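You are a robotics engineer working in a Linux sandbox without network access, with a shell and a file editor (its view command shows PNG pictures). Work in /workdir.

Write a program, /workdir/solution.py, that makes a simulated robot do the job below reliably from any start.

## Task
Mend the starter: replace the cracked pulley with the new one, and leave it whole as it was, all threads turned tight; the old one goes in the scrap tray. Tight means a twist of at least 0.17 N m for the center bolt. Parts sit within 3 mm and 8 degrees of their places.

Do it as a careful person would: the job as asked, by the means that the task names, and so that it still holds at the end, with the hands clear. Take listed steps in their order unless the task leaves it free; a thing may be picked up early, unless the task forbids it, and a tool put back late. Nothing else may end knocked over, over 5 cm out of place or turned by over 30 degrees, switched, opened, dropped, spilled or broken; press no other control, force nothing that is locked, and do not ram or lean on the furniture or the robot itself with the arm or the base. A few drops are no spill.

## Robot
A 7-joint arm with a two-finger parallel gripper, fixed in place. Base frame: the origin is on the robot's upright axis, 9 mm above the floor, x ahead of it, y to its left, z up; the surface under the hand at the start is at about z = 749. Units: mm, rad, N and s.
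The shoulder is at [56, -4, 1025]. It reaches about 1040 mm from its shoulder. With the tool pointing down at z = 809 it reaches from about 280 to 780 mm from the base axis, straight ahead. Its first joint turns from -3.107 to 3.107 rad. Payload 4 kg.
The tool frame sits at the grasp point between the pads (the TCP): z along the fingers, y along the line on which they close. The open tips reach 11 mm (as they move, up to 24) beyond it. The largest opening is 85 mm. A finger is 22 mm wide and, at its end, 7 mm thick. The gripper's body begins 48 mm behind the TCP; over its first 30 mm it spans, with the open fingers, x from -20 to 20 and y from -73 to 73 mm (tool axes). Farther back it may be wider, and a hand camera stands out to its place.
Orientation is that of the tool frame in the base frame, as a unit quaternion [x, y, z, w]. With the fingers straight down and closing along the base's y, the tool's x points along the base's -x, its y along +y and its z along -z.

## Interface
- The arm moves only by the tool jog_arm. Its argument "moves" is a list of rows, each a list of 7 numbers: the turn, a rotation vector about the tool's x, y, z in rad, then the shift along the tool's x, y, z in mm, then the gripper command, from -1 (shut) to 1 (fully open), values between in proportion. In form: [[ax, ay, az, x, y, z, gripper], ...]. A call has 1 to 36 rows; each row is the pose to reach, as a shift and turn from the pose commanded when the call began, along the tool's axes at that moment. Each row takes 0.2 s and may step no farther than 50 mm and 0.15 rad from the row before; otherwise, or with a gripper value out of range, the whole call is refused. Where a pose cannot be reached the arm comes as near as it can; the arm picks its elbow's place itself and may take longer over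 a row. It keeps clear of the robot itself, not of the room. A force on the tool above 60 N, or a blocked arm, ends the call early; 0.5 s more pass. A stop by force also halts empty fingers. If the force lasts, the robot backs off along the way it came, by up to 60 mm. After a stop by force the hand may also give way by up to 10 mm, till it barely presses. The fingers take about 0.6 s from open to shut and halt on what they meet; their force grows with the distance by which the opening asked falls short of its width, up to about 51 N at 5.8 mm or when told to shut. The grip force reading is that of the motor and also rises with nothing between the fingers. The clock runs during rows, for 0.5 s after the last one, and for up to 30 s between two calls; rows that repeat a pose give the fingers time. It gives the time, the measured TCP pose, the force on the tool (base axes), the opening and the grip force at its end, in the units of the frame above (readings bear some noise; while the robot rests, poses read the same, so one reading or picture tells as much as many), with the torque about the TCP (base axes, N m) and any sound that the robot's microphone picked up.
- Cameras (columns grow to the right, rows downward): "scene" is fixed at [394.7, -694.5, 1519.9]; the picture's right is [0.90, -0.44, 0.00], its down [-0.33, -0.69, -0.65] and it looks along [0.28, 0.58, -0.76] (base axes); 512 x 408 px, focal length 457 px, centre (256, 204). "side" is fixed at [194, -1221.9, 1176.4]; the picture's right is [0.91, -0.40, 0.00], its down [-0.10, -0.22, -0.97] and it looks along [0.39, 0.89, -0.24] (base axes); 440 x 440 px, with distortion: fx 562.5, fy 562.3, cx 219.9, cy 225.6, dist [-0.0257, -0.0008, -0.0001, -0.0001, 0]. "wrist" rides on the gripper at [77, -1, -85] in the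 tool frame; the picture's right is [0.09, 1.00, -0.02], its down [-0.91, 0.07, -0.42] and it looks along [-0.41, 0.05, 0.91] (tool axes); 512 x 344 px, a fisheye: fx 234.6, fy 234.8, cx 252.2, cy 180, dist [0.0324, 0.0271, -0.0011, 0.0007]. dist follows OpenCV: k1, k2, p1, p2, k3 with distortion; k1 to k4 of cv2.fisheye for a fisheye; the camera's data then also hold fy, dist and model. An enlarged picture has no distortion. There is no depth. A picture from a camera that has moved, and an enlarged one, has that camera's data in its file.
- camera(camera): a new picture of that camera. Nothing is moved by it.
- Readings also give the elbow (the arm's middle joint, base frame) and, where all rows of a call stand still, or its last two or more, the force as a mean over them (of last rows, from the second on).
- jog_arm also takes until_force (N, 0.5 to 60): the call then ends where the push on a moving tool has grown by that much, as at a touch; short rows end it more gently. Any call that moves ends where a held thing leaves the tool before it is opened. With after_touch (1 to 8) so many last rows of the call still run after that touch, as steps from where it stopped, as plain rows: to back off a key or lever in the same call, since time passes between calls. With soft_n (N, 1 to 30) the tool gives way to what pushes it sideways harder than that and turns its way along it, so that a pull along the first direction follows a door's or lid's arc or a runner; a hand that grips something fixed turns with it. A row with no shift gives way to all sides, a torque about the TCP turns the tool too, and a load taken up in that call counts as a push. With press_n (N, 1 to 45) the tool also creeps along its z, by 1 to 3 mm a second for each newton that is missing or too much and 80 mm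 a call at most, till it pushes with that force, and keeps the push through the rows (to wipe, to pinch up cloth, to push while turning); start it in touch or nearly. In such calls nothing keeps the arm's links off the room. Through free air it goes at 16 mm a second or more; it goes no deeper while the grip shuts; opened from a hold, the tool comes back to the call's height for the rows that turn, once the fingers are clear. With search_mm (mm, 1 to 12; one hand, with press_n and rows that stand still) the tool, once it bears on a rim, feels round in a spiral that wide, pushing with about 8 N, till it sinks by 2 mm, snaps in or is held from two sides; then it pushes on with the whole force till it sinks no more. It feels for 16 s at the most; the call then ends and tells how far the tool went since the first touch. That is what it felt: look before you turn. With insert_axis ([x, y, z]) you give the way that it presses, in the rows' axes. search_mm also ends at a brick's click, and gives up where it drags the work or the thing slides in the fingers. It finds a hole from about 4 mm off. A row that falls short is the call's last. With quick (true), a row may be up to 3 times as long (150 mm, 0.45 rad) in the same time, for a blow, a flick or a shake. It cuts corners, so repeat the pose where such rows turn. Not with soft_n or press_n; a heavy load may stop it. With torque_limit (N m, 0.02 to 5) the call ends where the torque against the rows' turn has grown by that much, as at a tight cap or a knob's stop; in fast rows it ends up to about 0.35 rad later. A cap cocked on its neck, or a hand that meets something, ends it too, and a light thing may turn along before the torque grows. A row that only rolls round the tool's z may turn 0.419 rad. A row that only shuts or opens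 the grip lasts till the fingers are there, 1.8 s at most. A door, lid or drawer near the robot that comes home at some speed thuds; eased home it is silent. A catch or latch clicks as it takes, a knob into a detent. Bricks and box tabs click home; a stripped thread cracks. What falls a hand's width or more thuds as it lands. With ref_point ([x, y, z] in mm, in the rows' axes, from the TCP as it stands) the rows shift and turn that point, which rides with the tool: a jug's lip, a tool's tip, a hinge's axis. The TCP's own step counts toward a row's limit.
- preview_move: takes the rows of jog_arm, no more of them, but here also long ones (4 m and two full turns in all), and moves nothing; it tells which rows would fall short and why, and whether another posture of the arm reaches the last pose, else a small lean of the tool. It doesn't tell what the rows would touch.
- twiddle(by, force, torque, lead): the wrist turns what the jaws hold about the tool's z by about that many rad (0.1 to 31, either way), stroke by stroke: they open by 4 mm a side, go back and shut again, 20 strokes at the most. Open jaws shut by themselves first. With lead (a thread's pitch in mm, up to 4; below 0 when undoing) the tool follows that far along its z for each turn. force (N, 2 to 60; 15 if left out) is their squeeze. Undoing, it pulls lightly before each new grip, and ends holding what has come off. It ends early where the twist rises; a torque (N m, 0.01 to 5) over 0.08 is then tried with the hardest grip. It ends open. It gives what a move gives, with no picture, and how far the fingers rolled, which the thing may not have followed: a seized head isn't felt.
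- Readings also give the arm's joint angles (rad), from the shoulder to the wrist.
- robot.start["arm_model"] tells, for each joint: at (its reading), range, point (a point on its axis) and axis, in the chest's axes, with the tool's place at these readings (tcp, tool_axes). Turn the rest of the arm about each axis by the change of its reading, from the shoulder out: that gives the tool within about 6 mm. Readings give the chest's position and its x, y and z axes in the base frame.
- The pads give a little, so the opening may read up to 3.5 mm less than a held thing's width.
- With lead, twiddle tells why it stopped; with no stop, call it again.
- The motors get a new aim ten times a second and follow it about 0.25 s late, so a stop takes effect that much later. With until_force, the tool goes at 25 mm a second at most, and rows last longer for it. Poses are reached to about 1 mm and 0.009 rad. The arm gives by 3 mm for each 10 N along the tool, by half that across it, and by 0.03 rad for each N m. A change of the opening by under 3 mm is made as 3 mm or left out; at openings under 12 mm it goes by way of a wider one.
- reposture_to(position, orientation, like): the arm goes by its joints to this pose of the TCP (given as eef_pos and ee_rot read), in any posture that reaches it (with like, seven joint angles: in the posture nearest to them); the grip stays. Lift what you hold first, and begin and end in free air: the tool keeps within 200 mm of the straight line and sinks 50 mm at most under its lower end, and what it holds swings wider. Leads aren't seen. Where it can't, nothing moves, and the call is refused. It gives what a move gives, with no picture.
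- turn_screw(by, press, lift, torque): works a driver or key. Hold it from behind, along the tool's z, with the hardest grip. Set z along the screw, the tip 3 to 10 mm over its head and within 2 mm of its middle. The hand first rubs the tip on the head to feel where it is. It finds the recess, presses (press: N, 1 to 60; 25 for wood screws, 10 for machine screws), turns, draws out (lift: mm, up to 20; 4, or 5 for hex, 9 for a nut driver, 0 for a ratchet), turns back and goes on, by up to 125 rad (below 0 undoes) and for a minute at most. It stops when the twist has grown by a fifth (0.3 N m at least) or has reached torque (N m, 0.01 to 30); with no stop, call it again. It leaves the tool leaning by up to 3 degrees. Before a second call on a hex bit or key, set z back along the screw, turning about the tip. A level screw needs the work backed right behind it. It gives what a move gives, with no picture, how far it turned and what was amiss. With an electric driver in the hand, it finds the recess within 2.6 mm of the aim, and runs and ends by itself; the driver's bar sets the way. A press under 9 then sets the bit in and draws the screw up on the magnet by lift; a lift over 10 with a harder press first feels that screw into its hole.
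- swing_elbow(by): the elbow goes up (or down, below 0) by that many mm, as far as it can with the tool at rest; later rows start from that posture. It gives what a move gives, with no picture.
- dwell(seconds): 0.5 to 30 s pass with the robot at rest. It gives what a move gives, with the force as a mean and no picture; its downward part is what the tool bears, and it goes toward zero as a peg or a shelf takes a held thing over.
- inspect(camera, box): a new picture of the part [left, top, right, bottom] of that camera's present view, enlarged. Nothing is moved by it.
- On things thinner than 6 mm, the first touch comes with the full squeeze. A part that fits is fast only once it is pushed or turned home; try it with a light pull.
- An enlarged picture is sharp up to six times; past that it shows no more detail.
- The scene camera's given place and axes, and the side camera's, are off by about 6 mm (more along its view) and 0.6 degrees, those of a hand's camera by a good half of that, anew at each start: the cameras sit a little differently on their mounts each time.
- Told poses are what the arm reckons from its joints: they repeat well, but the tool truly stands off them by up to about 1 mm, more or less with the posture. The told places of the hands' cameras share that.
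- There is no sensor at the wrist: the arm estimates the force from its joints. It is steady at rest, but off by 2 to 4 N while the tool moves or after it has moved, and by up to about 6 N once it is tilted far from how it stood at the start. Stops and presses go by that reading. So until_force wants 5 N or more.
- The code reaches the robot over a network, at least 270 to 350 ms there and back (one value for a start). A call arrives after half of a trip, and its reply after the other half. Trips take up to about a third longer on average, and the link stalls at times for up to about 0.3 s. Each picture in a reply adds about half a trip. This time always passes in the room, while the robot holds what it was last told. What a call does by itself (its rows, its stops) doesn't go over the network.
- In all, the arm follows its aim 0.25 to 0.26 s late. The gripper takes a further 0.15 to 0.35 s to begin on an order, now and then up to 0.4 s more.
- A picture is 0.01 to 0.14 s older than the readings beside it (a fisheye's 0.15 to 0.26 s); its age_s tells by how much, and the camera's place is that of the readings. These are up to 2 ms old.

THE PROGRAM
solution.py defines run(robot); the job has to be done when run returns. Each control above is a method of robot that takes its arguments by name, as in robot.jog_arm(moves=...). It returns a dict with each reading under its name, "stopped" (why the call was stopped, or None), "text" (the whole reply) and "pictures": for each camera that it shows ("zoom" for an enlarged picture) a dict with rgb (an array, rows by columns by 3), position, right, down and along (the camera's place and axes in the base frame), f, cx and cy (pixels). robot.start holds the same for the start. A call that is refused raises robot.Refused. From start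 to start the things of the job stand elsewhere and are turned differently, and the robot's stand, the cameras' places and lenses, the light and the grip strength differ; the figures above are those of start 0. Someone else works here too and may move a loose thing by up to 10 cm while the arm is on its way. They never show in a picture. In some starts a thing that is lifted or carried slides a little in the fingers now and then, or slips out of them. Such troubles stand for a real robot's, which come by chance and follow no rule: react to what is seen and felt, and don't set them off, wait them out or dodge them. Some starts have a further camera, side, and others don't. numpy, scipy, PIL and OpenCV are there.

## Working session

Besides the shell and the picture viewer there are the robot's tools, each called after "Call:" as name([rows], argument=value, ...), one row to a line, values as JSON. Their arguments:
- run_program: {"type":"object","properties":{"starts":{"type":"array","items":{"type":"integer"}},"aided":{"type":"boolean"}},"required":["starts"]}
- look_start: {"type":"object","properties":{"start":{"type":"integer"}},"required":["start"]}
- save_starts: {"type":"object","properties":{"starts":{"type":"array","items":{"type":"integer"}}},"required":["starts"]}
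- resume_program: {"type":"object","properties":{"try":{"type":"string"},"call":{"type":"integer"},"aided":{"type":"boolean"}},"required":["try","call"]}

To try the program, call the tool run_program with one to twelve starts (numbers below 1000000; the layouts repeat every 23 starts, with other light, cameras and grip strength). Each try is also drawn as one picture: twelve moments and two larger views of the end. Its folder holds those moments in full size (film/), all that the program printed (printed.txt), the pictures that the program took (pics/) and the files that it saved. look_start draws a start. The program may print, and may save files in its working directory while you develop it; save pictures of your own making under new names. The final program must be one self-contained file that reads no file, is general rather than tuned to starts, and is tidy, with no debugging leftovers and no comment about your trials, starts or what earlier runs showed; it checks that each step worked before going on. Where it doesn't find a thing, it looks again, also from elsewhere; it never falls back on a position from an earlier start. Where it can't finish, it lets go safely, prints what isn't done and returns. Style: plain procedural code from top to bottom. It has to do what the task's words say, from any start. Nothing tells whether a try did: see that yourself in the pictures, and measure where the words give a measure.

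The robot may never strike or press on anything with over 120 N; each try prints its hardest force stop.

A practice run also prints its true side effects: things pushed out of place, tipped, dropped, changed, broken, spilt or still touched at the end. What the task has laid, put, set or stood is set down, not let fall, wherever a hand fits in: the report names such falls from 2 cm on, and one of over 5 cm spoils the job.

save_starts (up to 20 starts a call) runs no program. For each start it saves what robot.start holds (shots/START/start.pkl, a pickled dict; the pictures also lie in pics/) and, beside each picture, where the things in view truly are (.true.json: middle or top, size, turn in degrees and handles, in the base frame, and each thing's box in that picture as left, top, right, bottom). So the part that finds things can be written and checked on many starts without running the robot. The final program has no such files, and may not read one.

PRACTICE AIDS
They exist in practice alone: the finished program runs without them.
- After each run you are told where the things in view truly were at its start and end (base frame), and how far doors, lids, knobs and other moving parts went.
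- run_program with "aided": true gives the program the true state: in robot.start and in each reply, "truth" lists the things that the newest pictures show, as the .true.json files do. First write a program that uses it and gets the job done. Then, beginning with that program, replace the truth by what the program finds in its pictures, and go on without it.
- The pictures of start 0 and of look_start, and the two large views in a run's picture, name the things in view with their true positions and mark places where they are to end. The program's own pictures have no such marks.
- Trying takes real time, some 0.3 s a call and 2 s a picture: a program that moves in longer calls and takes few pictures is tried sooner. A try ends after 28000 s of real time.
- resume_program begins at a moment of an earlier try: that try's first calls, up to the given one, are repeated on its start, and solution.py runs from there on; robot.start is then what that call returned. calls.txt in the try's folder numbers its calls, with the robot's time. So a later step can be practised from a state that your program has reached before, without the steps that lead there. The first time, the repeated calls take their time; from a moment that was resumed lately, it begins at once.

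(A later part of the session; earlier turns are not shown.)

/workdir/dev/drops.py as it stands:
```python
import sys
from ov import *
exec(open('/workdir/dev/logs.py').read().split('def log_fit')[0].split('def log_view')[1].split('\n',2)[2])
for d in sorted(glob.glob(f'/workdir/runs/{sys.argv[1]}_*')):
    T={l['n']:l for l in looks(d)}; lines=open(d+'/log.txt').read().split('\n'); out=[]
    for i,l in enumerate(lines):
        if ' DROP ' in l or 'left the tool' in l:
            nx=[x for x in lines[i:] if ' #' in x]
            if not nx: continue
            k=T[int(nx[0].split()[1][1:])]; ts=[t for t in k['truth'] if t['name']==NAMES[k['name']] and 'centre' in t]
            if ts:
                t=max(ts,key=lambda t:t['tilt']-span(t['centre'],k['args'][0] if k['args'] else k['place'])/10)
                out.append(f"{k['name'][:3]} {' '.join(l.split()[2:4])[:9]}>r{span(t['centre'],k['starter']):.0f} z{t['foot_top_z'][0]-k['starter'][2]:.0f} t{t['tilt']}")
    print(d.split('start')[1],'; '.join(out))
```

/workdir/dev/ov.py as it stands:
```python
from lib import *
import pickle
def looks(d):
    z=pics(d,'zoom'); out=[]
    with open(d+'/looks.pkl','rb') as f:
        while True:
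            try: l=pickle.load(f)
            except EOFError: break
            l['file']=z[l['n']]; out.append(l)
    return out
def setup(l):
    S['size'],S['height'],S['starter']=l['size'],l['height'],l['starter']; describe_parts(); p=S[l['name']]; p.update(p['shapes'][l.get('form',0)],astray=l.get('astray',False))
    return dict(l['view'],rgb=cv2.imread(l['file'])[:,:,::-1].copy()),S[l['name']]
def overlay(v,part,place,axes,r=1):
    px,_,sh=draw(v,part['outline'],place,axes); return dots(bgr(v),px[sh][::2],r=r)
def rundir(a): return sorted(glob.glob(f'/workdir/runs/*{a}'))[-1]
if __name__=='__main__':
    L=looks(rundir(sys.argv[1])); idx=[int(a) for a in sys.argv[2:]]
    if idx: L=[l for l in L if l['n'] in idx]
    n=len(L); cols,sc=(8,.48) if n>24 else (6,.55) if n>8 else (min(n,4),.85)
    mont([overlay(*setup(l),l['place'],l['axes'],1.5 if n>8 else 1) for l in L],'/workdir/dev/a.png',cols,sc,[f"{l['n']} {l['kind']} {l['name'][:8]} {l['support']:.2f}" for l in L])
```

Call:
run_program(starts=[121,122,123,124,125,126,127,128,129,130], aided=true)

```text
start 121: the program ran to its end; ended at 666 s after 242 calls; force stops 0; side effects: none; picture: runs/019_start121/film.png
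truly, at the start (base frame, mm): new pulley middle [627.0, 31.0, 722.0], turned -121.0 degrees; starter pawl middle [635.0, -386.0, 754.0], turned -95.0 degrees; starter pawl middle [636.0, -313.0, 754.0], turned 85.0 degrees; pawl retainer middle [636.0, -349.0, 769.0], turned -95.0 degrees; center bolt middle [636.0, -349.0, 773.0], turned -95.0 degrees; cracked pulley middle [636.0, -349.0, 747.0], turned -95.0 degrees; scrap tray top [561.0, -573.0, 710.0], turned -102.0 degrees
truly, at the end (base frame, mm): new pulley middle [627.0, 31.0, 722.0], turned -121.0 degrees; starter pawl middle [634.0, -386.0, 754.0], turned -95.0 degrees; starter pawl middle [636.0, -313.0, 754.0], turned 84.0 degrees; friction spring middle [421.0, -139.0, 718.0], turned 148.0 degrees; pawl retainer middle [441.0, -309.0, 714.0], turned -92.0 degrees; center bolt middle [441.0, -309.0, 720.0], turned 139.0 degrees; cracked pulley middle [635.0, -350.0, 747.0], turned -96.0 degrees; scrap tray top [561.0, -573.0, 710.0], turned -102.0 degrees; leaflet middle [878.0, -309.0, 832.0], turned -97.0 degrees; scrap tray middle [561.0, -573.0, 718.0], turned -102.0 degrees
Stopped, because the spring could not be put in its place. Not done: taking off the retainer, the spring, the pawls and the cracked pulley; fitting the new pulley; putting the pawls, the spring and the retainer back; tightening the center bolt; laying the cracked pulley in the scrap tray

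start 122: the program ran to its end; ended at 809 s after 320 calls; force stops 0; side effects: none; picture: runs/019_start122/film.png
truly, at the start (base frame, mm): new pulley middle [203.0, -665.0, 743.0], turned 97.0 degrees; starter pawl middle [429.0, -573.0, 777.0], turned -139.0 degrees; starter pawl middle [479.0, -523.0, 777.0], turned 41.0 degrees; pawl retainer middle [454.0, -548.0, 793.0], turned -139.0 degrees; center bolt middle [454.0, -548.0, 798.0], turned -139.0 degrees; cracked pulley middle [454.0, -548.0, 770.0], turned -139.0 degrees; scrap tray top [646.0, -334.0, 731.0], turned -117.0 degrees; spray bottle middle [583.0, -78.0, 867.0], turned -27.0 degrees
truly, at the end (base frame, mm): new pulley middle [203.0, -665.0, 743.0], turned 97.0 degrees; starter pawl middle [430.0, -573.0, 777.0], turned -139.0 degrees; starter pawl middle [479.0, -523.0, 777.0], turned 41.0 degrees; friction spring middle [442.0, -487.0, 774.0], turned 98.0 degrees; pawl retainer middle [324.0, -413.0, 734.0], turned -129.0 degrees; center bolt middle [324.0, -413.0, 741.0], turned -29.0 degrees; cracked pulley middle [454.0, -548.0, 770.0], turned -139.0 degrees; scrap tray top [646.0, -334.0, 731.0], turned -117.0 degrees; leaflet middle [503.0, -799.0, 864.0], turned -140.0 degrees; scrap tray middle [646.0, -334.0, 738.0], turned -117.0 degrees
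Stopped, because the spring could not be put in its place. Not done: taking off the retainer, the spring, the pawls and the cracked pulley; fitting the new pulley; putting the pawls, the spring and the retainer back; tightening the center bolt; laying the cracked pulley in the scrap tray

start 123: the program ran to its end; ended at 611 s after 185 calls; force stops 0; side effects: none; picture: runs/019_start123/film.png
truly, at the start (base frame, mm): new pulley middle [675.0, 22.0, 676.0], turned 31.0 degrees; starter pawl middle [688.0, -300.0, 704.0], turned -88.0 degrees; pawl retainer middle [685.0, -268.0, 718.0], turned -88.0 degrees; center bolt middle [685.0, -268.0, 722.0], turned -88.0 degrees; cracked pulley middle [685.0, -268.0, 699.0], turned -88.0 degrees; scrap tray top [625.0, -461.0, 667.0], turned -76.0 degrees
truly, at the end (base frame, mm): new pulley middle [675.0, 22.0, 676.0], turned 31.0 degrees; starter pawl middle [688.0, -300.0, 704.0], turned -88.0 degrees; starter pawl middle [681.0, -236.0, 704.0], turned 92.0 degrees; friction spring middle [505.0, -363.0, 673.0], turned -9.0 degrees; pawl retainer middle [504.0, -267.0, 669.0], turned -97.0 degrees; center bolt middle [505.0, -268.0, 675.0], turned 136.0 degrees; cracked pulley middle [685.0, -268.0, 699.0], turned -88.0 degrees; scrap tray top [625.0, -461.0, 667.0], turned -76.0 degrees; spray can middle [570.0, -666.0, 755.0], turned 78.0 degrees; scrap tray middle [625.0, -461.0, 673.0], turned -76.0 degrees; mineral spirits bottle middle [773.0, -700.0, 777.0], turned -108.0 degrees
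Stopped, because the spring is nowhere to be seen. Not done: taking off the retainer, the spring, the pawls and the cracked pulley; fitting the new pulley; putting the pawls, the spring and the retainer back; tightening the center bolt; laying the cracked pulley in the scrap tray

start 124: the program ran to its end; ended at 1736 s after 565 calls; force stops 0; side effects: none; picture: runs/019_start124/film.png
truly, at the start (base frame, mm): new pulley middle [626.0, 105.0, 822.0], turned -101.0 degrees; starter pawl middle [734.0, -189.0, 855.0], turned -76.0 degrees; pawl retainer middle [723.0, -155.0, 871.0], turned -76.0 degrees; center bolt middle [723.0, -155.0, 875.0], turned -76.0 degrees; cracked pulley middle [723.0, -155.0, 848.0], turned -76.0 degrees; scrap tray top [613.0, -379.0, 811.0], turned -94.0 degrees; brake fluid bottle middle [494.0, -127.0, 925.0], turned -126.0 degrees; spray bottle middle [406.0, 43.0, 947.0], turned 29.0 degrees; scrap tray middle [613.0, -379.0, 818.0], turned -94.0 degrees
truly, at the end (base frame, mm): new pulley middle [626.0, 105.0, 822.0], turned -101.0 degrees; starter pawl middle [476.0, -337.0, 812.0], turned -8.0 degrees; starter pawl middle [712.0, -121.0, 855.0], turned 104.0 degrees; friction spring middle [658.0, -11.0, 812.0], turned -79.0 degrees; pawl retainer middle [578.0, 256.0, 814.0], turned -28.0 degrees; center bolt middle [578.0, 256.0, 820.0], turned -30.0 degrees; cracked pulley middle [723.0, -155.0, 848.0], turned -76.0 degrees; scrap tray top [613.0, -379.0, 811.0], turned -94.0 degrees; brake fluid bottle middle [494.0, -127.0, 925.0], turned -126.0 degrees; scrap tray middle [613.0, -379.0, 818.0], turned -94.0 degrees; spray bottle middle [406.0, 43.0, 947.0], turned 29.0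 degrees
Stopped, because the first pawl has fallen over and could not be set upright. Not done: taking off the retainer, the spring, the pawls and the cracked pulley; fitting the new pulley; putting the pawls, the spring and the retainer back; tightening the center bolt; laying the cracked pulley in the scrap tray

start 125: the program ran to its end; ended at 1236 s after 402 calls; force stops 0; side effects: none; picture: runs/019_start125/film.png
truly, at the start (base frame, mm): new pulley middle [467.0, -447.0, 655.0], turned -46.0 degrees; starter pawl middle [572.0, -313.0, 685.0], turned -95.0 degrees; pawl retainer middle [572.0, -278.0, 700.0], turned -95.0 degrees; center bolt middle [572.0, -278.0, 704.0], turned -95.0 degrees; cracked pulley middle [572.0, -278.0, 679.0], turned -95.0 degrees; scrap tray top [581.0, -1.0, 644.0], turned -89.0 degrees; chain lube can middle [371.0, -258.0, 722.0], turned 70.0 degrees
truly, at the end (base frame, mm): new pulley middle [572.0, -278.0, 679.0], turned -96.0 degrees; starter pawl middle [571.0, -313.0, 685.0], turned -96.0 degrees; starter pawl middle [573.0, -243.0, 685.0], turned 84.0 degrees; pawl retainer middle [573.0, -278.0, 700.0], turned -98.0 degrees; center bolt middle [572.0, -278.0, 704.0], turned -74.0 degrees; cracked pulley middle [580.0, -1.0, 659.0], turned -68.0 degrees; scrap tray top [582.0, -1.0, 644.0], turned -89.0 degrees; scrap tray middle [582.0, -1.0, 651.0], turned -89.0 degrees; spray bottle middle [813.0, -63.0, 765.0], turned 18.0 degrees; chain lube can middle [371.0, -258.0, 722.0], turned 70.0 degrees; cover gasket middle [658.0, 276.0, 649.0], turned -95.0 degrees; spark plug middle [539.0, 354.0, 683.0], turned -95.0 degrees; cover bolt middle [542.0, 397.0, 660.0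], turned -95.0 degrees
The starter is mended and the cracked pulley lies in the scrap tray.

start 126: the program ran to its end; ended at 1723 s after 618 calls; force stops 0; side effects: none; picture: runs/019_start126/film.png
truly, at the start (base frame, mm): new pulley middle [656.0, 207.0, 807.0], turned 89.0 degrees; starter pawl middle [672.0, -125.0, 839.0], turned -79.0 degrees; starter pawl middle [652.0, -51.0, 839.0], turned 101.0 degrees; pawl retainer middle [662.0, -88.0, 855.0], turned -79.0 degrees; center bolt middle [662.0, -88.0, 859.0], turned -79.0 degrees; cracked pulley middle [662.0, -88.0, 833.0], turned -79.0 degrees; scrap tray top [704.0, -341.0, 796.0], turned -54.0 degrees; spark plug socket middle [521.0, 48.0, 841.0], turned -175.0 degrees
truly, at the end (base frame, mm): new pulley middle [662.0, -88.0, 833.0], turned 101.0 degrees; starter pawl middle [466.0, -356.0, 797.0], turned 30.0 degrees; starter pawl middle [522.0, -373.0, 797.0], turned 74.0 degrees; friction spring middle [522.0, -284.0, 797.0], turned -103.0 degrees; pawl retainer middle [472.0, -173.0, 799.0], turned -102.0 degrees; center bolt middle [472.0, -173.0, 805.0], turned -47.0 degrees; cracked pulley middle [497.0, -508.0, 807.0], turned -117.0 degrees; scrap tray top [704.0, -341.0, 796.0], turned -54.0 degrees; scrap tray middle [704.0, -341.0, 803.0], turned -54.0 degrees; spark plug socket middle [521.0, 48.0, 841.0], turned -175.0 degrees
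Stopped, because the first pawl has fallen over and could not be set upright. Not done: putting the pawls, the spring and the retainer back; tightening the center bolt; laying the cracked pulley in the scrap tray

start 127: the program ran to its end; ended at 1613 s after 541 calls; force stops 0; side effects: none; picture: runs/019_start127/film.png
truly, at the start (base frame, mm): new pulley middle [493.0, -314.0, 747.0], turned -18.0 degrees; starter pawl middle [357.0, -556.0, 777.0], turned -129.0 degrees; starter pawl middle [396.0, -500.0, 777.0], turned 51.0 degrees; pawl retainer middle [377.0, -528.0, 791.0], turned -129.0 degrees; center bolt middle [377.0, -528.0, 795.0], turned -129.0 degrees; cracked pulley middle [377.0, -528.0, 770.0], turned -129.0 degrees; scrap tray top [230.0, -662.0, 737.0], turned -144.0 degrees; spray can middle [291.0, -237.0, 825.0], turned 58.0 degrees; paint can middle [152.0, -377.0, 806.0], turned 125.0 degrees
truly, at the end (base frame, mm): 
Stopped, because the second pawl has fallen over and could not be set upright. Not done: taking off the retainer, the spring, the pawls and the cracked pulley; fitting the new pulley; putting the pawls, the spring and the retainer back; tightening the center bolt; laying the cracked pulley in the scrap tray

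start 128: the program ran to its end; ended at 586 s after 181 calls; force stops 0; side effects: none; picture: runs/019_start128/film.png
truly, at the start (base frame, mm): new pulley middle [680.0, -254.0, 794.0], turned 158.0 degrees; starter pawl middle [744.0, -116.0, 826.0], turned -79.0 degrees; pawl retainer middle [734.0, -80.0, 841.0], turned -79.0 degrees; center bolt middle [734.0, -80.0, 845.0], turned -79.0 degrees; cracked pulley middle [734.0, -80.0, 819.0], turned -79.0 degrees; scrap tray top [699.0, 298.0, 783.0], turned -53.0 degrees; mineral spirits bottle middle [500.0, -59.0, 910.0], turned -58.0 degrees
truly, at the end (base frame, mm): new pulley middle [680.0, -254.0, 794.0], turned 158.0 degrees; starter pawl middle [744.0, -116.0, 826.0], turned -79.0 degrees; starter pawl middle [724.0, -45.0, 826.0], turned 101.0 degrees; friction spring middle [602.0, -277.0, 790.0], turned -97.0 degrees; pawl retainer middle [654.0, 100.0, 786.0], turned -47.0 degrees; center bolt middle [655.0, 100.0, 792.0], turned -107.0 degrees; cracked pulley middle [734.0, -81.0, 819.0], turned -79.0 degrees; scrap tray top [699.0, 298.0, 783.0], turned -53.0 degrees; scrap tray middle [699.0, 298.0, 790.0], turned -53.0 degrees; cover gasket middle [655.0, 561.0, 793.0], turned -79.0 degrees; spark plug middle [497.0, 614.0, 833.0], turned -79.0 degrees; cover bolt middle [488.0, 659.0, 803.0], turned -79.0 degrees; chain lube can middle [997.0, 381.0, 872.0], turned 143.0 degrees; valve cover middle [675.0, 730.0, 818.0], turned -24.0 degrees; cover bolt middle [480.0, 704.0, 803.0], turned -79.0 degrees
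Stopped, because the spring is nowhere to be seen. Not done: taking off the retainer, the spring, the pawls and the cracked pulley; fitting the new pulley; putting the pawls, the spring and the retainer back; tightening the center bolt; laying the cracked pulley in the scrap tray

start 129: the program ran to its end; ended at 916 s after 273 calls; force stops 0; side effects: none; picture: runs/019_start129/film.png
truly, at the start (base frame, mm): new pulley middle [304.0, -477.0, 753.0], turned -85.0 degrees; starter pawl middle [544.0, -439.0, 784.0], turned -102.0 degrees; starter pawl middle [553.0, -369.0, 784.0], turned 78.0 degrees; pawl retainer middle [548.0, -404.0, 799.0], turned -102.0 degrees; center bolt middle [548.0, -404.0, 803.0], turned -102.0 degrees; cracked pulley middle [548.0, -404.0, 778.0], turned -102.0 degrees; scrap tray top [713.0, -98.0, 742.0], turned -73.0 degrees
truly, at the end (base frame, mm): new pulley middle [304.0, -477.0, 753.0], turned -85.0 degrees; starter pawl middle [545.0, -425.0, 784.0], turned -97.0 degrees; starter pawl middle [493.0, -214.0, 744.0], turned 86.0 degrees; friction spring middle [579.0, -236.0, 744.0], turned -82.0 degrees; pawl retainer middle [368.0, -318.0, 746.0], turned -103.0 degrees; center bolt middle [369.0, -319.0, 751.0], turned -30.0 degrees; cracked pulley middle [548.0, -404.0, 778.0], turned -102.0 degrees; scrap tray top [713.0, -98.0, 742.0], turned -73.0 degrees; leaflet middle [774.0, -516.0, 863.0], turned -109.0 degrees; scrap tray middle [713.0, -98.0, 749.0], turned -73.0 degrees
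Stopped, because the second pawl could not be put in its place. Not done: taking off the retainer, the spring, the pawls and the cracked pulley; fitting the new pulley; putting the pawls, the spring and the retainer back; tightening the center bolt; laying the cracked pulley in the scrap tray

start 130: the program ran to its end; ended at 1543 s after 560 calls; force stops 0; side effects: none; picture: runs/019_start130/film.png
truly, at the start (base frame, mm): new pulley middle [377.0, -425.0, 711.0], turned -98.0 degrees; starter pawl middle [602.0, -387.0, 743.0], turned -104.0 degrees; starter pawl middle [615.0, -314.0, 743.0], turned 76.0 degrees; pawl retainer middle [609.0, -350.0, 759.0], turned -104.0 degrees; center bolt middle [609.0, -350.0, 763.0], turned -104.0 degrees; cracked pulley middle [609.0, -350.0, 736.0], turned -104.0 degrees; scrap tray top [661.0, -100.0, 699.0], turned -98.0 degrees; spark plug socket middle [365.0, -124.0, 742.0], turned 136.0 degrees; scrap tray middle [661.0, -100.0, 706.0], turned -98.0 degrees; leaflet middle [858.0, -391.0, 824.0], turned -104.0 degrees
truly, at the end (base frame, mm): new pulley middle [609.0, -351.0, 736.0], turned -104.0 degrees; starter pawl middle [615.0, -314.0, 743.0], turned 76.0 degrees; starter pawl middle [603.0, -388.0, 743.0], turned -105.0 degrees; friction spring middle [572.0, -405.0, 741.0], turned -105.0 degrees; pawl retainer middle [429.0, -275.0, 703.0], turned -97.0 degrees; center bolt middle [430.0, -275.0, 708.0], turned 162.0 degrees; cracked pulley middle [489.0, 51.0, 711.0], turned -83.0 degrees; scrap tray top [661.0, -100.0, 699.0], turned -98.0 degrees; spark plug socket middle [365.0, -124.0, 742.0], turned 136.0 degrees; scrap tray middle [661.0, -100.0, 706.0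], turned -98.0 degrees; spark plug middle [689.0, 307.0, 745.0], turned -104.0 degrees
Stopped, because the spring is nowhere to be seen. Not done: putting the pawls, the spring and the retainer back; tightening the center bolt; laying the cracked pulley in the scrap tray
```

```bash
cd /workdir; python3 dev/sum.py 019 | sed -E 's/( #[0-9]+[a-z]+=0.0){3,}/ #..0/g' | cut -c1-520; cd dev; python3 drops.py 019
```

```text
121 Stopped, because the spring could not be put in its place :: cal4/2 h1.018 s1.046 off |ret |spr DROP 176 49 SEAR #..0 BLOCKED [ 7.08 2.68  <471.9'stopped in row 4: the held thing left the tool; the commanded pose is now the measured one'] [628.1, -345.4, > SEAR BLOCKED [ 4.18 -4.34 <496.2'stopped in row 4: the held thing left the tool; the commanded pose is now the measured one'] [628.5, -352.3, > SEAR #27spr=0.57 BLOCKED [ 9.43 2.64  SEAR BLOCKED [ 0.91 -0.95 SEAR #36spr=0.55 BLOCKED [ 1.32 -0.45 SEAR BLOCKED 
122 Stopped, because the spring could not be put in its place :: cal4/3 h1.08 s1.001 off |ret |spr DROP 38 79 SEAR #..0 BLOCKED [ 5.6 -4.64  <524.2'stopped in row 4: the held thing left the tool; the commanded pose is now the measured one'] [455.7, -539.8, > SEAR ROOM 10 BLOCKED [ 1.13 -8.48 <551.7'stopped in row 4: the held thing left the tool; the commanded pose is now the measured one'] [450.1, -543.3, > SEAR #26spr=0.54 ROOM 5 BLOCKED [ 7.94 0.98  <592.0'stopped in row 5: the held thing left the tool; the comma
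123 Stopped, because the spring is nowhere to be seen :: cal4/5 h0.885 s0.918 off |ret |spr DROP 51 63 SEAR #..0 ROOM 10 #19spr=0.53 #..0 #26spr=0.49 #..0 TROU
124 Stopped, because the first pawl has fallen over and could not be set upright :: cal4/2 h1.052 s1.02 ROOM -29 off |ret L3 p0:3 |spr DROP 129 50 SEAR |spr |fir DROP 131 47 SEAR SEAR |fir L1 p0:1 |fir(W44.4) ROLLED 44.4 None SEAR |fir <699.6'stopped in row 5: the held thing left the tool; the commanded pose is now the measured one'] [445.4, -394.6, > SEAR |fir |fir(W44.1) ROLLED 44.1 None SEAR SEAR |fir #43fir=0.46 #43slid |fir STUCK SEAR SEAR |fir L2 p0:2 |fir(W40.3) STUCK SEAR SEAR |fir L3 p0:3 |fir(W40.9) <1250
125 OK :: cal4/1 h0.966 s0.994 off |ret #8slid |spr DROP 135 42 SEAR |fir |sec |old ROOM 12 ROOM -1 ROOM -16 |new |fir |sec |spr DROP 73 60 SEAR |spr |ret TIGHT |old ROOM -27
126 Stopped, because the first pawl has fallen over and could not be set upright :: cal4/2 h1.032 s1.087 off |ret |spr DROP 240 42 SEAR |spr L1 p0:1 |fir |sec |old ROOM -30 |new ROOM -45 L40 p0:19 p2:0 |fir DROP 199 55 SEAR SEAR |fir L7 p0:4 |fir(W43.2) STUCK SEAR SEAR |fir #49fir=0.54 #49slid L4 p0:4 |fir(W43.2) STUCK SEAR |fir |fir(W42.7) STUCK SEAR SEAR |fir L3 p0:3 |fir(W43.2) STUCK SEAR SEAR |fir #71fir=0.48 #71slid |fir(W42.7) STUCK SEAR SEAR |fir #79slid L7 p0:7 L7 p0:7 <1432.0'stopped in row 1: the held thi
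127 Stopped, because the second pawl has fallen over and could not be set upright :: cal4/11 h0.94 s0.966 off |ret |spr DROP 95 50 SEAR |spr |fir ROOM 9 |sec DROP 36 71 SEAR SEAR |sec DROP 467 43 SEAR |sec #33sec=0.51 #33slid |sec(W41.6) ROLLED 41.6 None SEAR SEAR |sec(W41.6) ROLLED 41.6 None SEAR |sec |sec(W41.6) ROLLED 41.6 None SEAR SEAR |sec #53sec=0.41 #53slid L-2 |sec(W0.0) STUCK SEAR SEAR |sec L3 p0:3 |sec(W38.1) STUCK SEAR SEAR |sec L4 p0:3 |sec(W38.1) STUCK SEAR SEAR |sec L3 p0:3 |sec(W38.4) STUCK SEAR SEA
128 Stopped, because the spring is nowhere to be seen :: cal4/3 h1.014 s1.049 off |ret |spr DROP 259 46 SEAR #..0 #22spr=0.53 #23spr=0.0 <537.0'out of reach, approached as far as the arm can: row 14 (row 14: joint 4 at its end (1 is at the shoulder); sh> #24spr=0.0 #27spr=0.53 #..0 TROU
129 Stopped, because the second pawl could not be put in its place :: cal4/4 h0.98 s1.009 off |ret |spr DROP 179 42 SEAR |fir |sec DROP 7 74 SEAR BLOCKED [ 0.31 -0.6  SEAR BLOCKED [-0.2 -0.69  SEAR BLOCKED [-0.4 -0.69  SEAR BLOCKED [ 0.17 -0.61 SEAR BLOCKED [ 0.11 -0.78 SEAR BLOCKED [ 0.1 -0.68  SEAR BLOCKED [-0.17 -0.82 TROU
130 Stopped, because the spring is nowhere to be seen :: <3.8'out of reach, approached as far as the arm can: row 8 (row 8: joint 6 at its end (1 is at the shoulder); shor> cal4/6 h1.041 s1.062 off |ret |spr DROP 173 48 SEAR |spr |fir DROP 56 75 SEAR |fir #25sec=0.0 #26sec=0.0 SEAR #27sec=0.0 SEAR SEAR |sec #37slid L-2 ROOM 2 |sec(W46.0) ROLLED 46.0 None SEAR |sec(W46.0) ROLLED 46.0 stopped  SEAR SEAR |sec L4 p0:4 |sec ROLLED 43.1 None SEAR |sec |old |new |fir DROP 270 51 SEAR |fir |sec(W0.0) STUCK SEAR #71sec=0.0 
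121 
122 spr 38 79>r62 z36 t130; spr ['stopped>r62 z36 t127; spr ['stopped>r62 z36 t128; spr ['stopped>r62 z36 t128; spr ['stopped>r62 z35 t128; spr ['stopped>r62 z35 t127; spr ['stopped>r62 z35 t126
123 
124 spr 129 50>r183 z-0 t0; fir 131 47>r117 z-1 t92; fir ['stopped>r342 z-0 t180; fir ['stopped>r384 z-2 t90
125 spr 135 42>r130 z1 t0; spr 73 60>r127 z1 t180
126 spr 240 42>r242 z-0 t0; fir 199 55>r214 z-2 t90; fir ['stopped>r200 z-0 t180
127 spr 95 50>r123 z1 t180; sec 467 43>r470 z1 t0; sec ['stopped>r507 z-1 t90
128 spr 259 46>r237 z-4 t90
129 spr 179 42>r171 z-0 t0; sec 7 74>r21 z40 t0
130 spr 173 48>r157 z0 t0; fir 56 75>r55 z40 t90; fir 270 51>r299 z0 t0; spr 37 76>r66 z32 t50
```

```bash
cd /workdir; ls; ls dev src; wc -l src/*; cat src/10_head.py src/20_cam.py src/30_fit.py
```

```text
dev
pics
runs
shots
solution.py
src
start0
dev:
a.png
aided.py
b.png
base.py
build.sh
c.png
collect.py
drops.py
ed.py
held.py
inject.py
kin.py
lib.py
logs.py
mont.py
ov.py
src_015
src_017
sum.py
t1.py
t10.py
t11.py
t12.py
t13.py
t14.py
t15.py
t2.py
t3.py
t4.py
t5.py
t6.py
t7.py
t8.py
t9.py

src:
10_head.py
20_cam.py
30_fit.py
40_map.py
50_parts.py
60_motion.py
70_look.py
80_steps.py
90_run.py
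   61 src/10_head.py
   43 src/20_cam.py
  232 src/30_fit.py
  107 src/40_map.py
   75 src/50_parts.py
  149 src/60_motion.py
  105 src/70_look.py
  387 src/80_steps.py
   97 src/90_run.py
 1256 total
"""Replace the cracked pulley of a recoil starter. Units: mm, rad, N, s."""
import cv2
import numpy as np
from scipy import fft, ndimage
from scipy.optimize import least_squares
from scipy.spatial.transform import Rotation

UP = np.array([0.0, 0.0, 1.0])
SHOULDER = np.array([60.0, 0.0, 1025.0])
SHORTEST_ARM, LONGEST_ARM = 290.0, 726.0  # from the shoulder to the wrist
HAND = 310.0  # from the wrist to the TCP
ANY_YAW = np.arange(16) * np.pi / 8
LEANS = (0, 0.06, -0.06, 0.12, -0.12, 0.2, -0.2, 0.3, 0.4, 0.5, 0.6)
ROLLING_LEANS = (1.0, -0.3)

# Levels of the usual starter above the bench. The one at hand is measured and they are scaled to it.
PULLEY_SEAT, RETAINER_SEAT, SPRING_SEAT, POST_TOP, RETAINER_TOP, BOLT_TOP = 25.0, 54.3, 55.0, 66.0, 68.6, 78.2
PULLEY_FACE = 15.6  # above its own underside
THREAD_PITCH = 1.25
TIGHT_TWIST = 0.3  # N m
PARTS = ("retainer", "spring", "first pawl", "second pawl", "old pulley", "new pulley", "tray")

S = {}


def wrap(angle, period=2 * np.pi):
    return (angle + period / 2) % period - period / 2


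def turn(vector):
    return Rotation.from_rotvec(vector).as_matrix()


def turn_of(matrix):
    return Rotation.from_matrix(matrix).as_rotvec()


def heading(matrix):
    return np.arctan2(matrix[1, 0], matrix[0, 0])


def bearing(point):
    return np.arctan2(point[1] - SHOULDER[1], point[0] - SHOULDER[0])


def span(a, b):
    return np.hypot(a[0] - b[0], a[1] - b[1])


def at(point, z):
    return np.array([point[0], point[1], z], float)


def toward(angle):
    return np.array([np.cos(angle), np.sin(angle), 0.0])


def downward(yaw, lean=0.0):
    """Tool axes with the fingers down and the hand camera toward yaw."""
    return turn(UP * yaw) @ turn([0, -lean, 0]) @ np.diag([1.0, -1.0, -1.0])


# ---------------------------------------------------------------- cameras

def view_of(picture):
    """A picture with its camera's data in the form that the rest works with."""
    axes = np.array([picture["right"], picture["down"], picture["along"]], float).T
    return {"rgb": np.asarray(picture["rgb"], np.uint8), "eye": np.array(picture["position"], float),
            "axes": turn(turn_of(axes)), "f": np.array([picture["f"], picture.get("fy", picture["f"])]),
            "c": np.array([picture["cx"], picture["cy"]]) - 0.5,
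            "dist": picture.get("dist"), "model": picture.get("model")}


def project(view, points):
    local = (np.asarray(points, float) - view["eye"]) @ view["axes"]
    flat, depth = local[..., :2], local[..., 2:]
    if view["model"] == "fisheye":
        radius = np.linalg.norm(flat, axis=-1, keepdims=True) + 1e-9
        angle = np.arctan2(radius, depth)
        flat = flat / radius * angle * np.polyval([*view["dist"][::-1], 1], angle ** 2)
    else:
        flat = flat / np.maximum(depth, 1e-3)
        if view["model"]:
            square = np.minimum((flat ** 2).sum(-1, keepdims=True), 1)
            flat = flat * (1 + view["dist"][0] * square + view["dist"][1] * square ** 2)
    return view["c"] + view["f"] * flat


def sample(image, pixels, border=cv2.BORDER_CONSTANT):
    return cv2.remap(image, pixels.astype(np.float32), None, cv2.INTER_LINEAR, borderMode=border)


def inside(view, pixels, margin=2):
    height, width = view["rgb"].shape[:2]
    return ((pixels >= margin) & (pixels <= [width - 1 - margin, height - 1 - margin])).all(-1)


def level_grid(centre, half, step):
    """Points of a level square round centre, indexed [along y, along x]."""
    count = int(round(half / step))
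    offsets = np.arange(-count, count + 1) * float(step)
    x, y = np.meshgrid(offsets, offsets)
    return np.dstack([x, y, 0 * x]) + centre


# ---------------------------------------------------------------- fitting outlines to pictures
# An outline has one row per point: x, y, z, the level outward normal, and when it shows
# (0 always, 1 on a wall that faces the camera, -1 on one that faces away).

def arc(radius, z, centre=(0, 0), shows=0, hole=False, start=0.0, end=2 * np.pi):
    count = int(np.clip(radius * (end - start) / 0.8, 12, 160))
    angle = start + (np.arange(count) + 0.5) * (end - start) / count
    normal = np.c_[np.cos(angle), np.sin(angle)]
    return np.c_[centre + radius * normal, np.full(count, z), -normal if hole else normal,
                 np.full(count, shows)]


def edge(first, last, z, shows=0):
    """A straight edge with the material on its left."""
    along = np.subtract(last, first, dtype=float)
    count = int(np.clip(np.hypot(*along) / 0.8, 10, 60))
    share = np.linspace(0.1, 0.9, count)[:, None]
    normal = np.array([along[1], -along[0]]) / np.hypot(*along)
    return np.c_[first + share * along, np.full(count, z), np.tile(normal, (count, 1)),
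                 np.full(count, shows)]


def tip_length(opening):
    """How far the finger tips reach beyond the TCP."""
    return np.sqrt(57.2 ** 2 - (opening / 2 - 4.9) ** 2) - 32.8


def behind_hand(view, points):
    if "hand" not in view:
        return np.zeros(points.shape[:-1], bool)
    place, axes, opening = view["hand"]
    eye, local = (view["eye"] - place) @ axes, (points - place) @ axes
    hidden = np.zeros(points.shape[:-1], bool)
    for x in (20.0, 11.5, 5.0, 0.0, -5.0, -11.5):
        share = np.clip((eye[0] - x) / np.maximum(eye[0] - local[..., 0], 1e-3), 0, 1)
        passing = eye + share[..., None] * (local - eye)
        above = tip_length(opening) - passing[..., 2]
        aside = np.abs(passing[..., 1]) - opening / 2
        pad = (np.abs(passing[..., 0]) < 12) & (above > -1) & (aside > -0.4)
        links = (np.abs(passing[..., 0]) < 20.5) & (above > 38) & ((aside > -1) | (above > 50))
        hidden |= (pad | links) & (aside < 9 + 0.6 * above)
    if view.get("load"):
        share = (tip_length(opening) + 10 - eye[2]) / np.maximum(local[..., 2:] - eye[2], 1e-3)
        hidden |= np.linalg.norm((eye + share * (local - eye))[..., :2], axis=-1) < view["load"] + 6
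    return hidden


def draw(view, outline, place, axes):
    """Pixels of an outline, their normals in pixels per mm, and which of them show."""
    points = outline[:, :3] @ axes.T + place
    normals = outline[:, 3:5] @ axes[:, :2].T
    pixels = project(view, points)
    along = project(view, points + 0.1 * np.cross(axes[:, 2], normals)) - pixels
    across = np.c_[along[:, 1], -along[:, 0]] / (np.linalg.norm(along, axis=1, keepdims=True) + 1e-9)
    scale = view["f"][0] / np.maximum((points - view["eye"]) @ view["axes"][:, 2], 20)
    facing = ((view["eye"] - points) * normals).sum(1)
    shown = (facing * outline[:, 5] >= 0) & inside(view, pixels, 3) & ~behind_hand(view, points)
    return pixels, across * scale[:, None], shown


def nearest_edges(view, pixels, normals, reach):
    """For each pixel the offset (mm) along its normal to the likeliest edge, and its contrast."""
    if "smooth" not in view:
        view["smooth"] = cv2.GaussianBlur(view["rgb"].astype(np.float32), (0, 0), 1.0)
    pixel = 1 / np.median(np.linalg.norm(normals, axis=1))
    reach = max(reach, 2 * pixel)
    step = max(0.6 * pixel, 0.06)
    offsets = np.arange(-int(reach / step) - 3, int(reach / step) + 4) * step
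    lines = pixels[:, None] + offsets[:, None] * normals[:, None]
    sideways = np.c_[normals[:, 1], -normals[:, 0]][:, None] * 2.5 * step
    profile = np.mean([sample(view["smooth"], lines + k * sideways, cv2.BORDER_REPLICATE)
                       for k in (-1, 0, 1)], axis=0)
    change = profile[:, 2:] - profile[:, :-2]
    grey = change.mean(2, keepdims=True)
    slope = np.sqrt(grey[..., 0] ** 2 + 2 * ((change - grey) ** 2).sum(2))
    before, peak, after = slope[:, :-2], slope[:, 1:-1], slope[:, 2:]
    contrast = peak / (profile[:, 2:-2].mean(2) + 25)
    merit = contrast / (contrast + 0.08) * np.exp(-0.5 * (offsets[2:-2] / reach) ** 2)
    best = np.arange(len(pixels)), np.argmax(merit * (peak >= before) * (peak >= after), axis=1)
    bend = np.minimum(before[best] - 2 * peak[best] + after[best], -1e-6)
    fine = np.clip(0.5 * (before[best] - after[best]) / bend, -0.5, 0.5)
    return offsets[2:-2][best[1]] + fine * step, contrast[best]


def snap(views, drawing, spread, reaches):
    """The values, near zero within spread, that lay drawing(view, values) on the pictures' edges.

    Also gives the share of the outline's visible points that then lie on an edge.
    """
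    spread = np.array(spread, float)
    values, support = np.zeros(len(spread)), 0.0
    for reach in reaches:
        matches, shown_count = [], 0
        for view in views:
            pixels, normals, shown = drawing(view, values)
            offset, contrast = nearest_edges(view, pixels, normals, reach)
            used = shown & (contrast > 0.02)
            shown_count += shown.sum()
            matches.append((view, used, (pixels + offset[:, None] * normals)[used],
                            (normals / (normals ** 2).sum(1, keepdims=True))[used]))
        if sum(match[1].sum() for match in matches) < 12:
            return values, 0.0

        def gaps(scaled):
            return np.concatenate([((drawing(view, scaled * spread)[0][used] - found) * per_pixel).sum(1)
                                   for view, used, found, per_pixel in matches])

        scaled, slack = values / spread, reach / 5
        gap = gaps(scaled)
        slopes = np.array([(gaps(scaled + 1e-3 * unit) - gap) / 1e-3 for unit in np.eye(len(spread))]).T
        change = np.zeros(len(spread))
        for _ in range(8):
            weighted = slopes.T / (slack ** 2 + (gap + slopes @ change) ** 2) / 10
            change = np.linalg.solve(weighted @ slopes + np.eye(len(spread)), -weighted @ gap - scaled)
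        values = (scaled + change) * spread
        support = (np.abs(gap + slopes @ change) < 0.45 * reach).sum() / shown_count
    return values, support


def corrected(view, error):
    """A view of the hand camera, shifted and turned in the tool's axes by error."""
    axes = view["hand"][1]
    return dict(view, eye=view["eye"] + axes @ error[:3], axes=turn(axes @ error[3:]) @ view["axes"])


def edge_directions(view, grid):
    """The edges on a level grid as complex numbers: twice their normal's angle, and up to 1 long."""
    pixels = project(view, grid)
    stride = np.median(np.linalg.norm(np.diff(pixels, axis=0), axis=2))
    image = cv2.GaussianBlur(view["rgb"].astype(np.float32), (0, 0), max(0.8, 0.4 * stride))
    image = cv2.GaussianBlur(np.log(sample(image, pixels, cv2.BORDER_REPLICATE) + 25), (0, 0), 0.9)
    image += 1.5 * (image - image.mean(2, keepdims=True))
    field = ((np.gradient(image, axis=1) + 1j * np.gradient(image, axis=0)) ** 2).mean(2)
    field = field / (np.abs(field) + 0.025 ** 2) * (inside(view, pixels) & ~behind_hand(view, grid))
    return ndimage.gaussian_filter(field, 0.7).astype(np.complex64)


def candidates(view, part, centre, half, depth, count, tilts=(np.eye(3),)):
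    """The part's likeliest scores, places, tilts and yaws, within half of centre and depth of its height."""
    face = part["face"]
    step = max((half + part["radius"]) / 170, part["radius"] / 60, 0.25)
    middle = centre + tilts[0][:, 2] * face[0, 2]
    grid, ray = level_grid(middle, half + 1.2 * part["radius"] + 2, step), view["eye"] - middle
    fineness = 1.5 * step / part["radius"]
    levels = round(depth / ray[2] / fineness)
    scales = 1 + fineness * np.arange(-levels, levels + 1)
    yaws = heading(part["axes"]) + np.arange(0, part["period"] + 1e-6, 1.5 * fineness) - part["period"] / 2
    turns = [(tilt, yaw) for tilt in tilts for yaw in yaws]
    size = cv2.getOptimalDFTSize(len(grid))
    spectrum = fft.fft2(edge_directions(view, grid), (size, size))
    best, best_turn = np.zeros((2, len(scales), *grid.shape[:2]))
    for number, (tilt, yaw) in enumerate(turns):
        axes = tilt @ turn(UP * yaw)
        points = (face[:, :3] - UP * face[0, 2]) @ axes.T
        pairs = np.array([points, points + 0.1 * np.cross(axes[:, 2], face[:, 3:5] @ axes[:, :2].T)])
        for level, scale in enumerate(scales):
            rays = pairs - ray / scale
            cells, next_cells = (ray - rays * ray[2] / rays[..., 2:]) @ [1, 1j, 0] / step
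            pattern = np.zeros((size, size), np.complex64)
            np.add.at(pattern, (np.rint(cells.imag).astype(int), np.rint(cells.real).astype(int)),
                      -np.exp(2j * np.angle(next_cells - cells)))
            score = fft.ifft2(spectrum * fft.fft2(pattern).conj()).real[:len(grid), :len(grid)] / len(face)
            best_turn[level][score > best[level]] = number
            best[level] = np.maximum(best[level], score)
    best[:, np.linalg.norm(grid - middle, axis=2) > half] = 0
    found = []
    while len(found) < count and best.max() > 0.1:
        level, row, column = cell = np.unravel_index(np.argmax(best), best.shape)
        tilt, yaw = turns[int(best_turn[cell])]
        place = view["eye"] + (grid[row, column] - view["eye"]) / scales[level] - tilt[:, 2] * face[0, 2]
        found.append((best[cell], place, tilt, yaw))
        near = np.linalg.norm(grid - grid[row, column], axis=2) < 0.2 * part["radius"] + 0.05 * half
        best[max(level - 2, 0):level + 3, near] = 0
    return found


def leaning_candidates(view, part, centre, half, depth):
    """The same for a disc that leans on something: its rim is sought first, then its hub and yaw."""
    rim, found = dict(part, face=arc(part["radius"], part["face"][0, 2]), period=0), []
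    for quarter in range(4):
        tilts = [turn(toward((quarter + k / (2 * ring + 1)) * np.pi / 2) * np.arccos(1 - 0.055 * ring))
                 for ring in range(7) for k in range(2 * ring + 1)]
        for _, place, tilt, _ in candidates(view, rim, centre, half, depth, 2, tilts):
            found += candidates(view, dict(part, face=part["outline"]), place, 3, 0, 1, [tilt])
    return found


def fit_pose(views, part, place, axes, spread, frame=np.eye(3)):
    """The part's pose that suits the pictures, and its support.

    It may differ from the given one by about spread: three shifts and three turns in the axes of frame.
    """
    lever = axes @ part.get("grip", UP)

    def posed(values):
        change = turn(frame @ values[3:])
        return place + lever - change @ lever + frame @ values[:3], change @ axes

    first = max(min(spread[0], part["radius"] / 10), 1.2)
    last = max(part.get("blur", 0.7), 2 * np.linalg.norm(place - views[0]["eye"]) / views[0]["f"][0])
    values, support = snap(views, lambda view, values: draw(view, part["outline"], *posed(values)),
                           spread, np.maximum([first, first, 0.6 * first, 0.3 * first, 0], last))
    return *posed(values), support


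def has_colour(view, part, place, axes):
    if part["colour"] not in view:
        add_colours(view)
    points = part["patches"] @ axes.T + place
    pixels = project(view, points)
    shown = inside(view, pixels) & ~behind_hand(view, points)
    return shown.any() and sample(view[part["colour"]], pixels[None])[0][shown].mean() > 0.5


def sightings(view, part, centre, half, depth):
    """The poses (merit, place, axes) in which the picture shows the part, other than where its twin lies."""
    twins = [S[name]["place"] for name in PARTS if "place" in S[name] and name != part["name"]
             and name.split()[-1] == part["name"].split()[-1]]
    slant = 0.1 if part["astray"] else 1e-4
    spread = [5, 5, depth / 2 + (1 if part["radius"] > 30 else 0.01), slant, slant, 0.1]
    guesses, found = candidates(view, part, centre, half, depth, 3 if half < 40 else 10), []
    if part["astray"] and "hub" in part:
        part = dict(part, outline=np.vstack([part["outline"], part["hub"]]))
        guesses += leaning_candidates(view, part, centre, half, depth)
    for score, place, tilt, yaw in guesses:
        axes = tilt @ turn(UP * yaw)
        if has_colour(view, part, place, axes) and all(span(place, twin) > 8 for twin in twins):
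            place, axes, support = fit_pose([view], part, place, axes, spread)
            if support > 0.5 and support + score > 1.25:
                found.append((support + 2 * score, place, axes))
    return found
```

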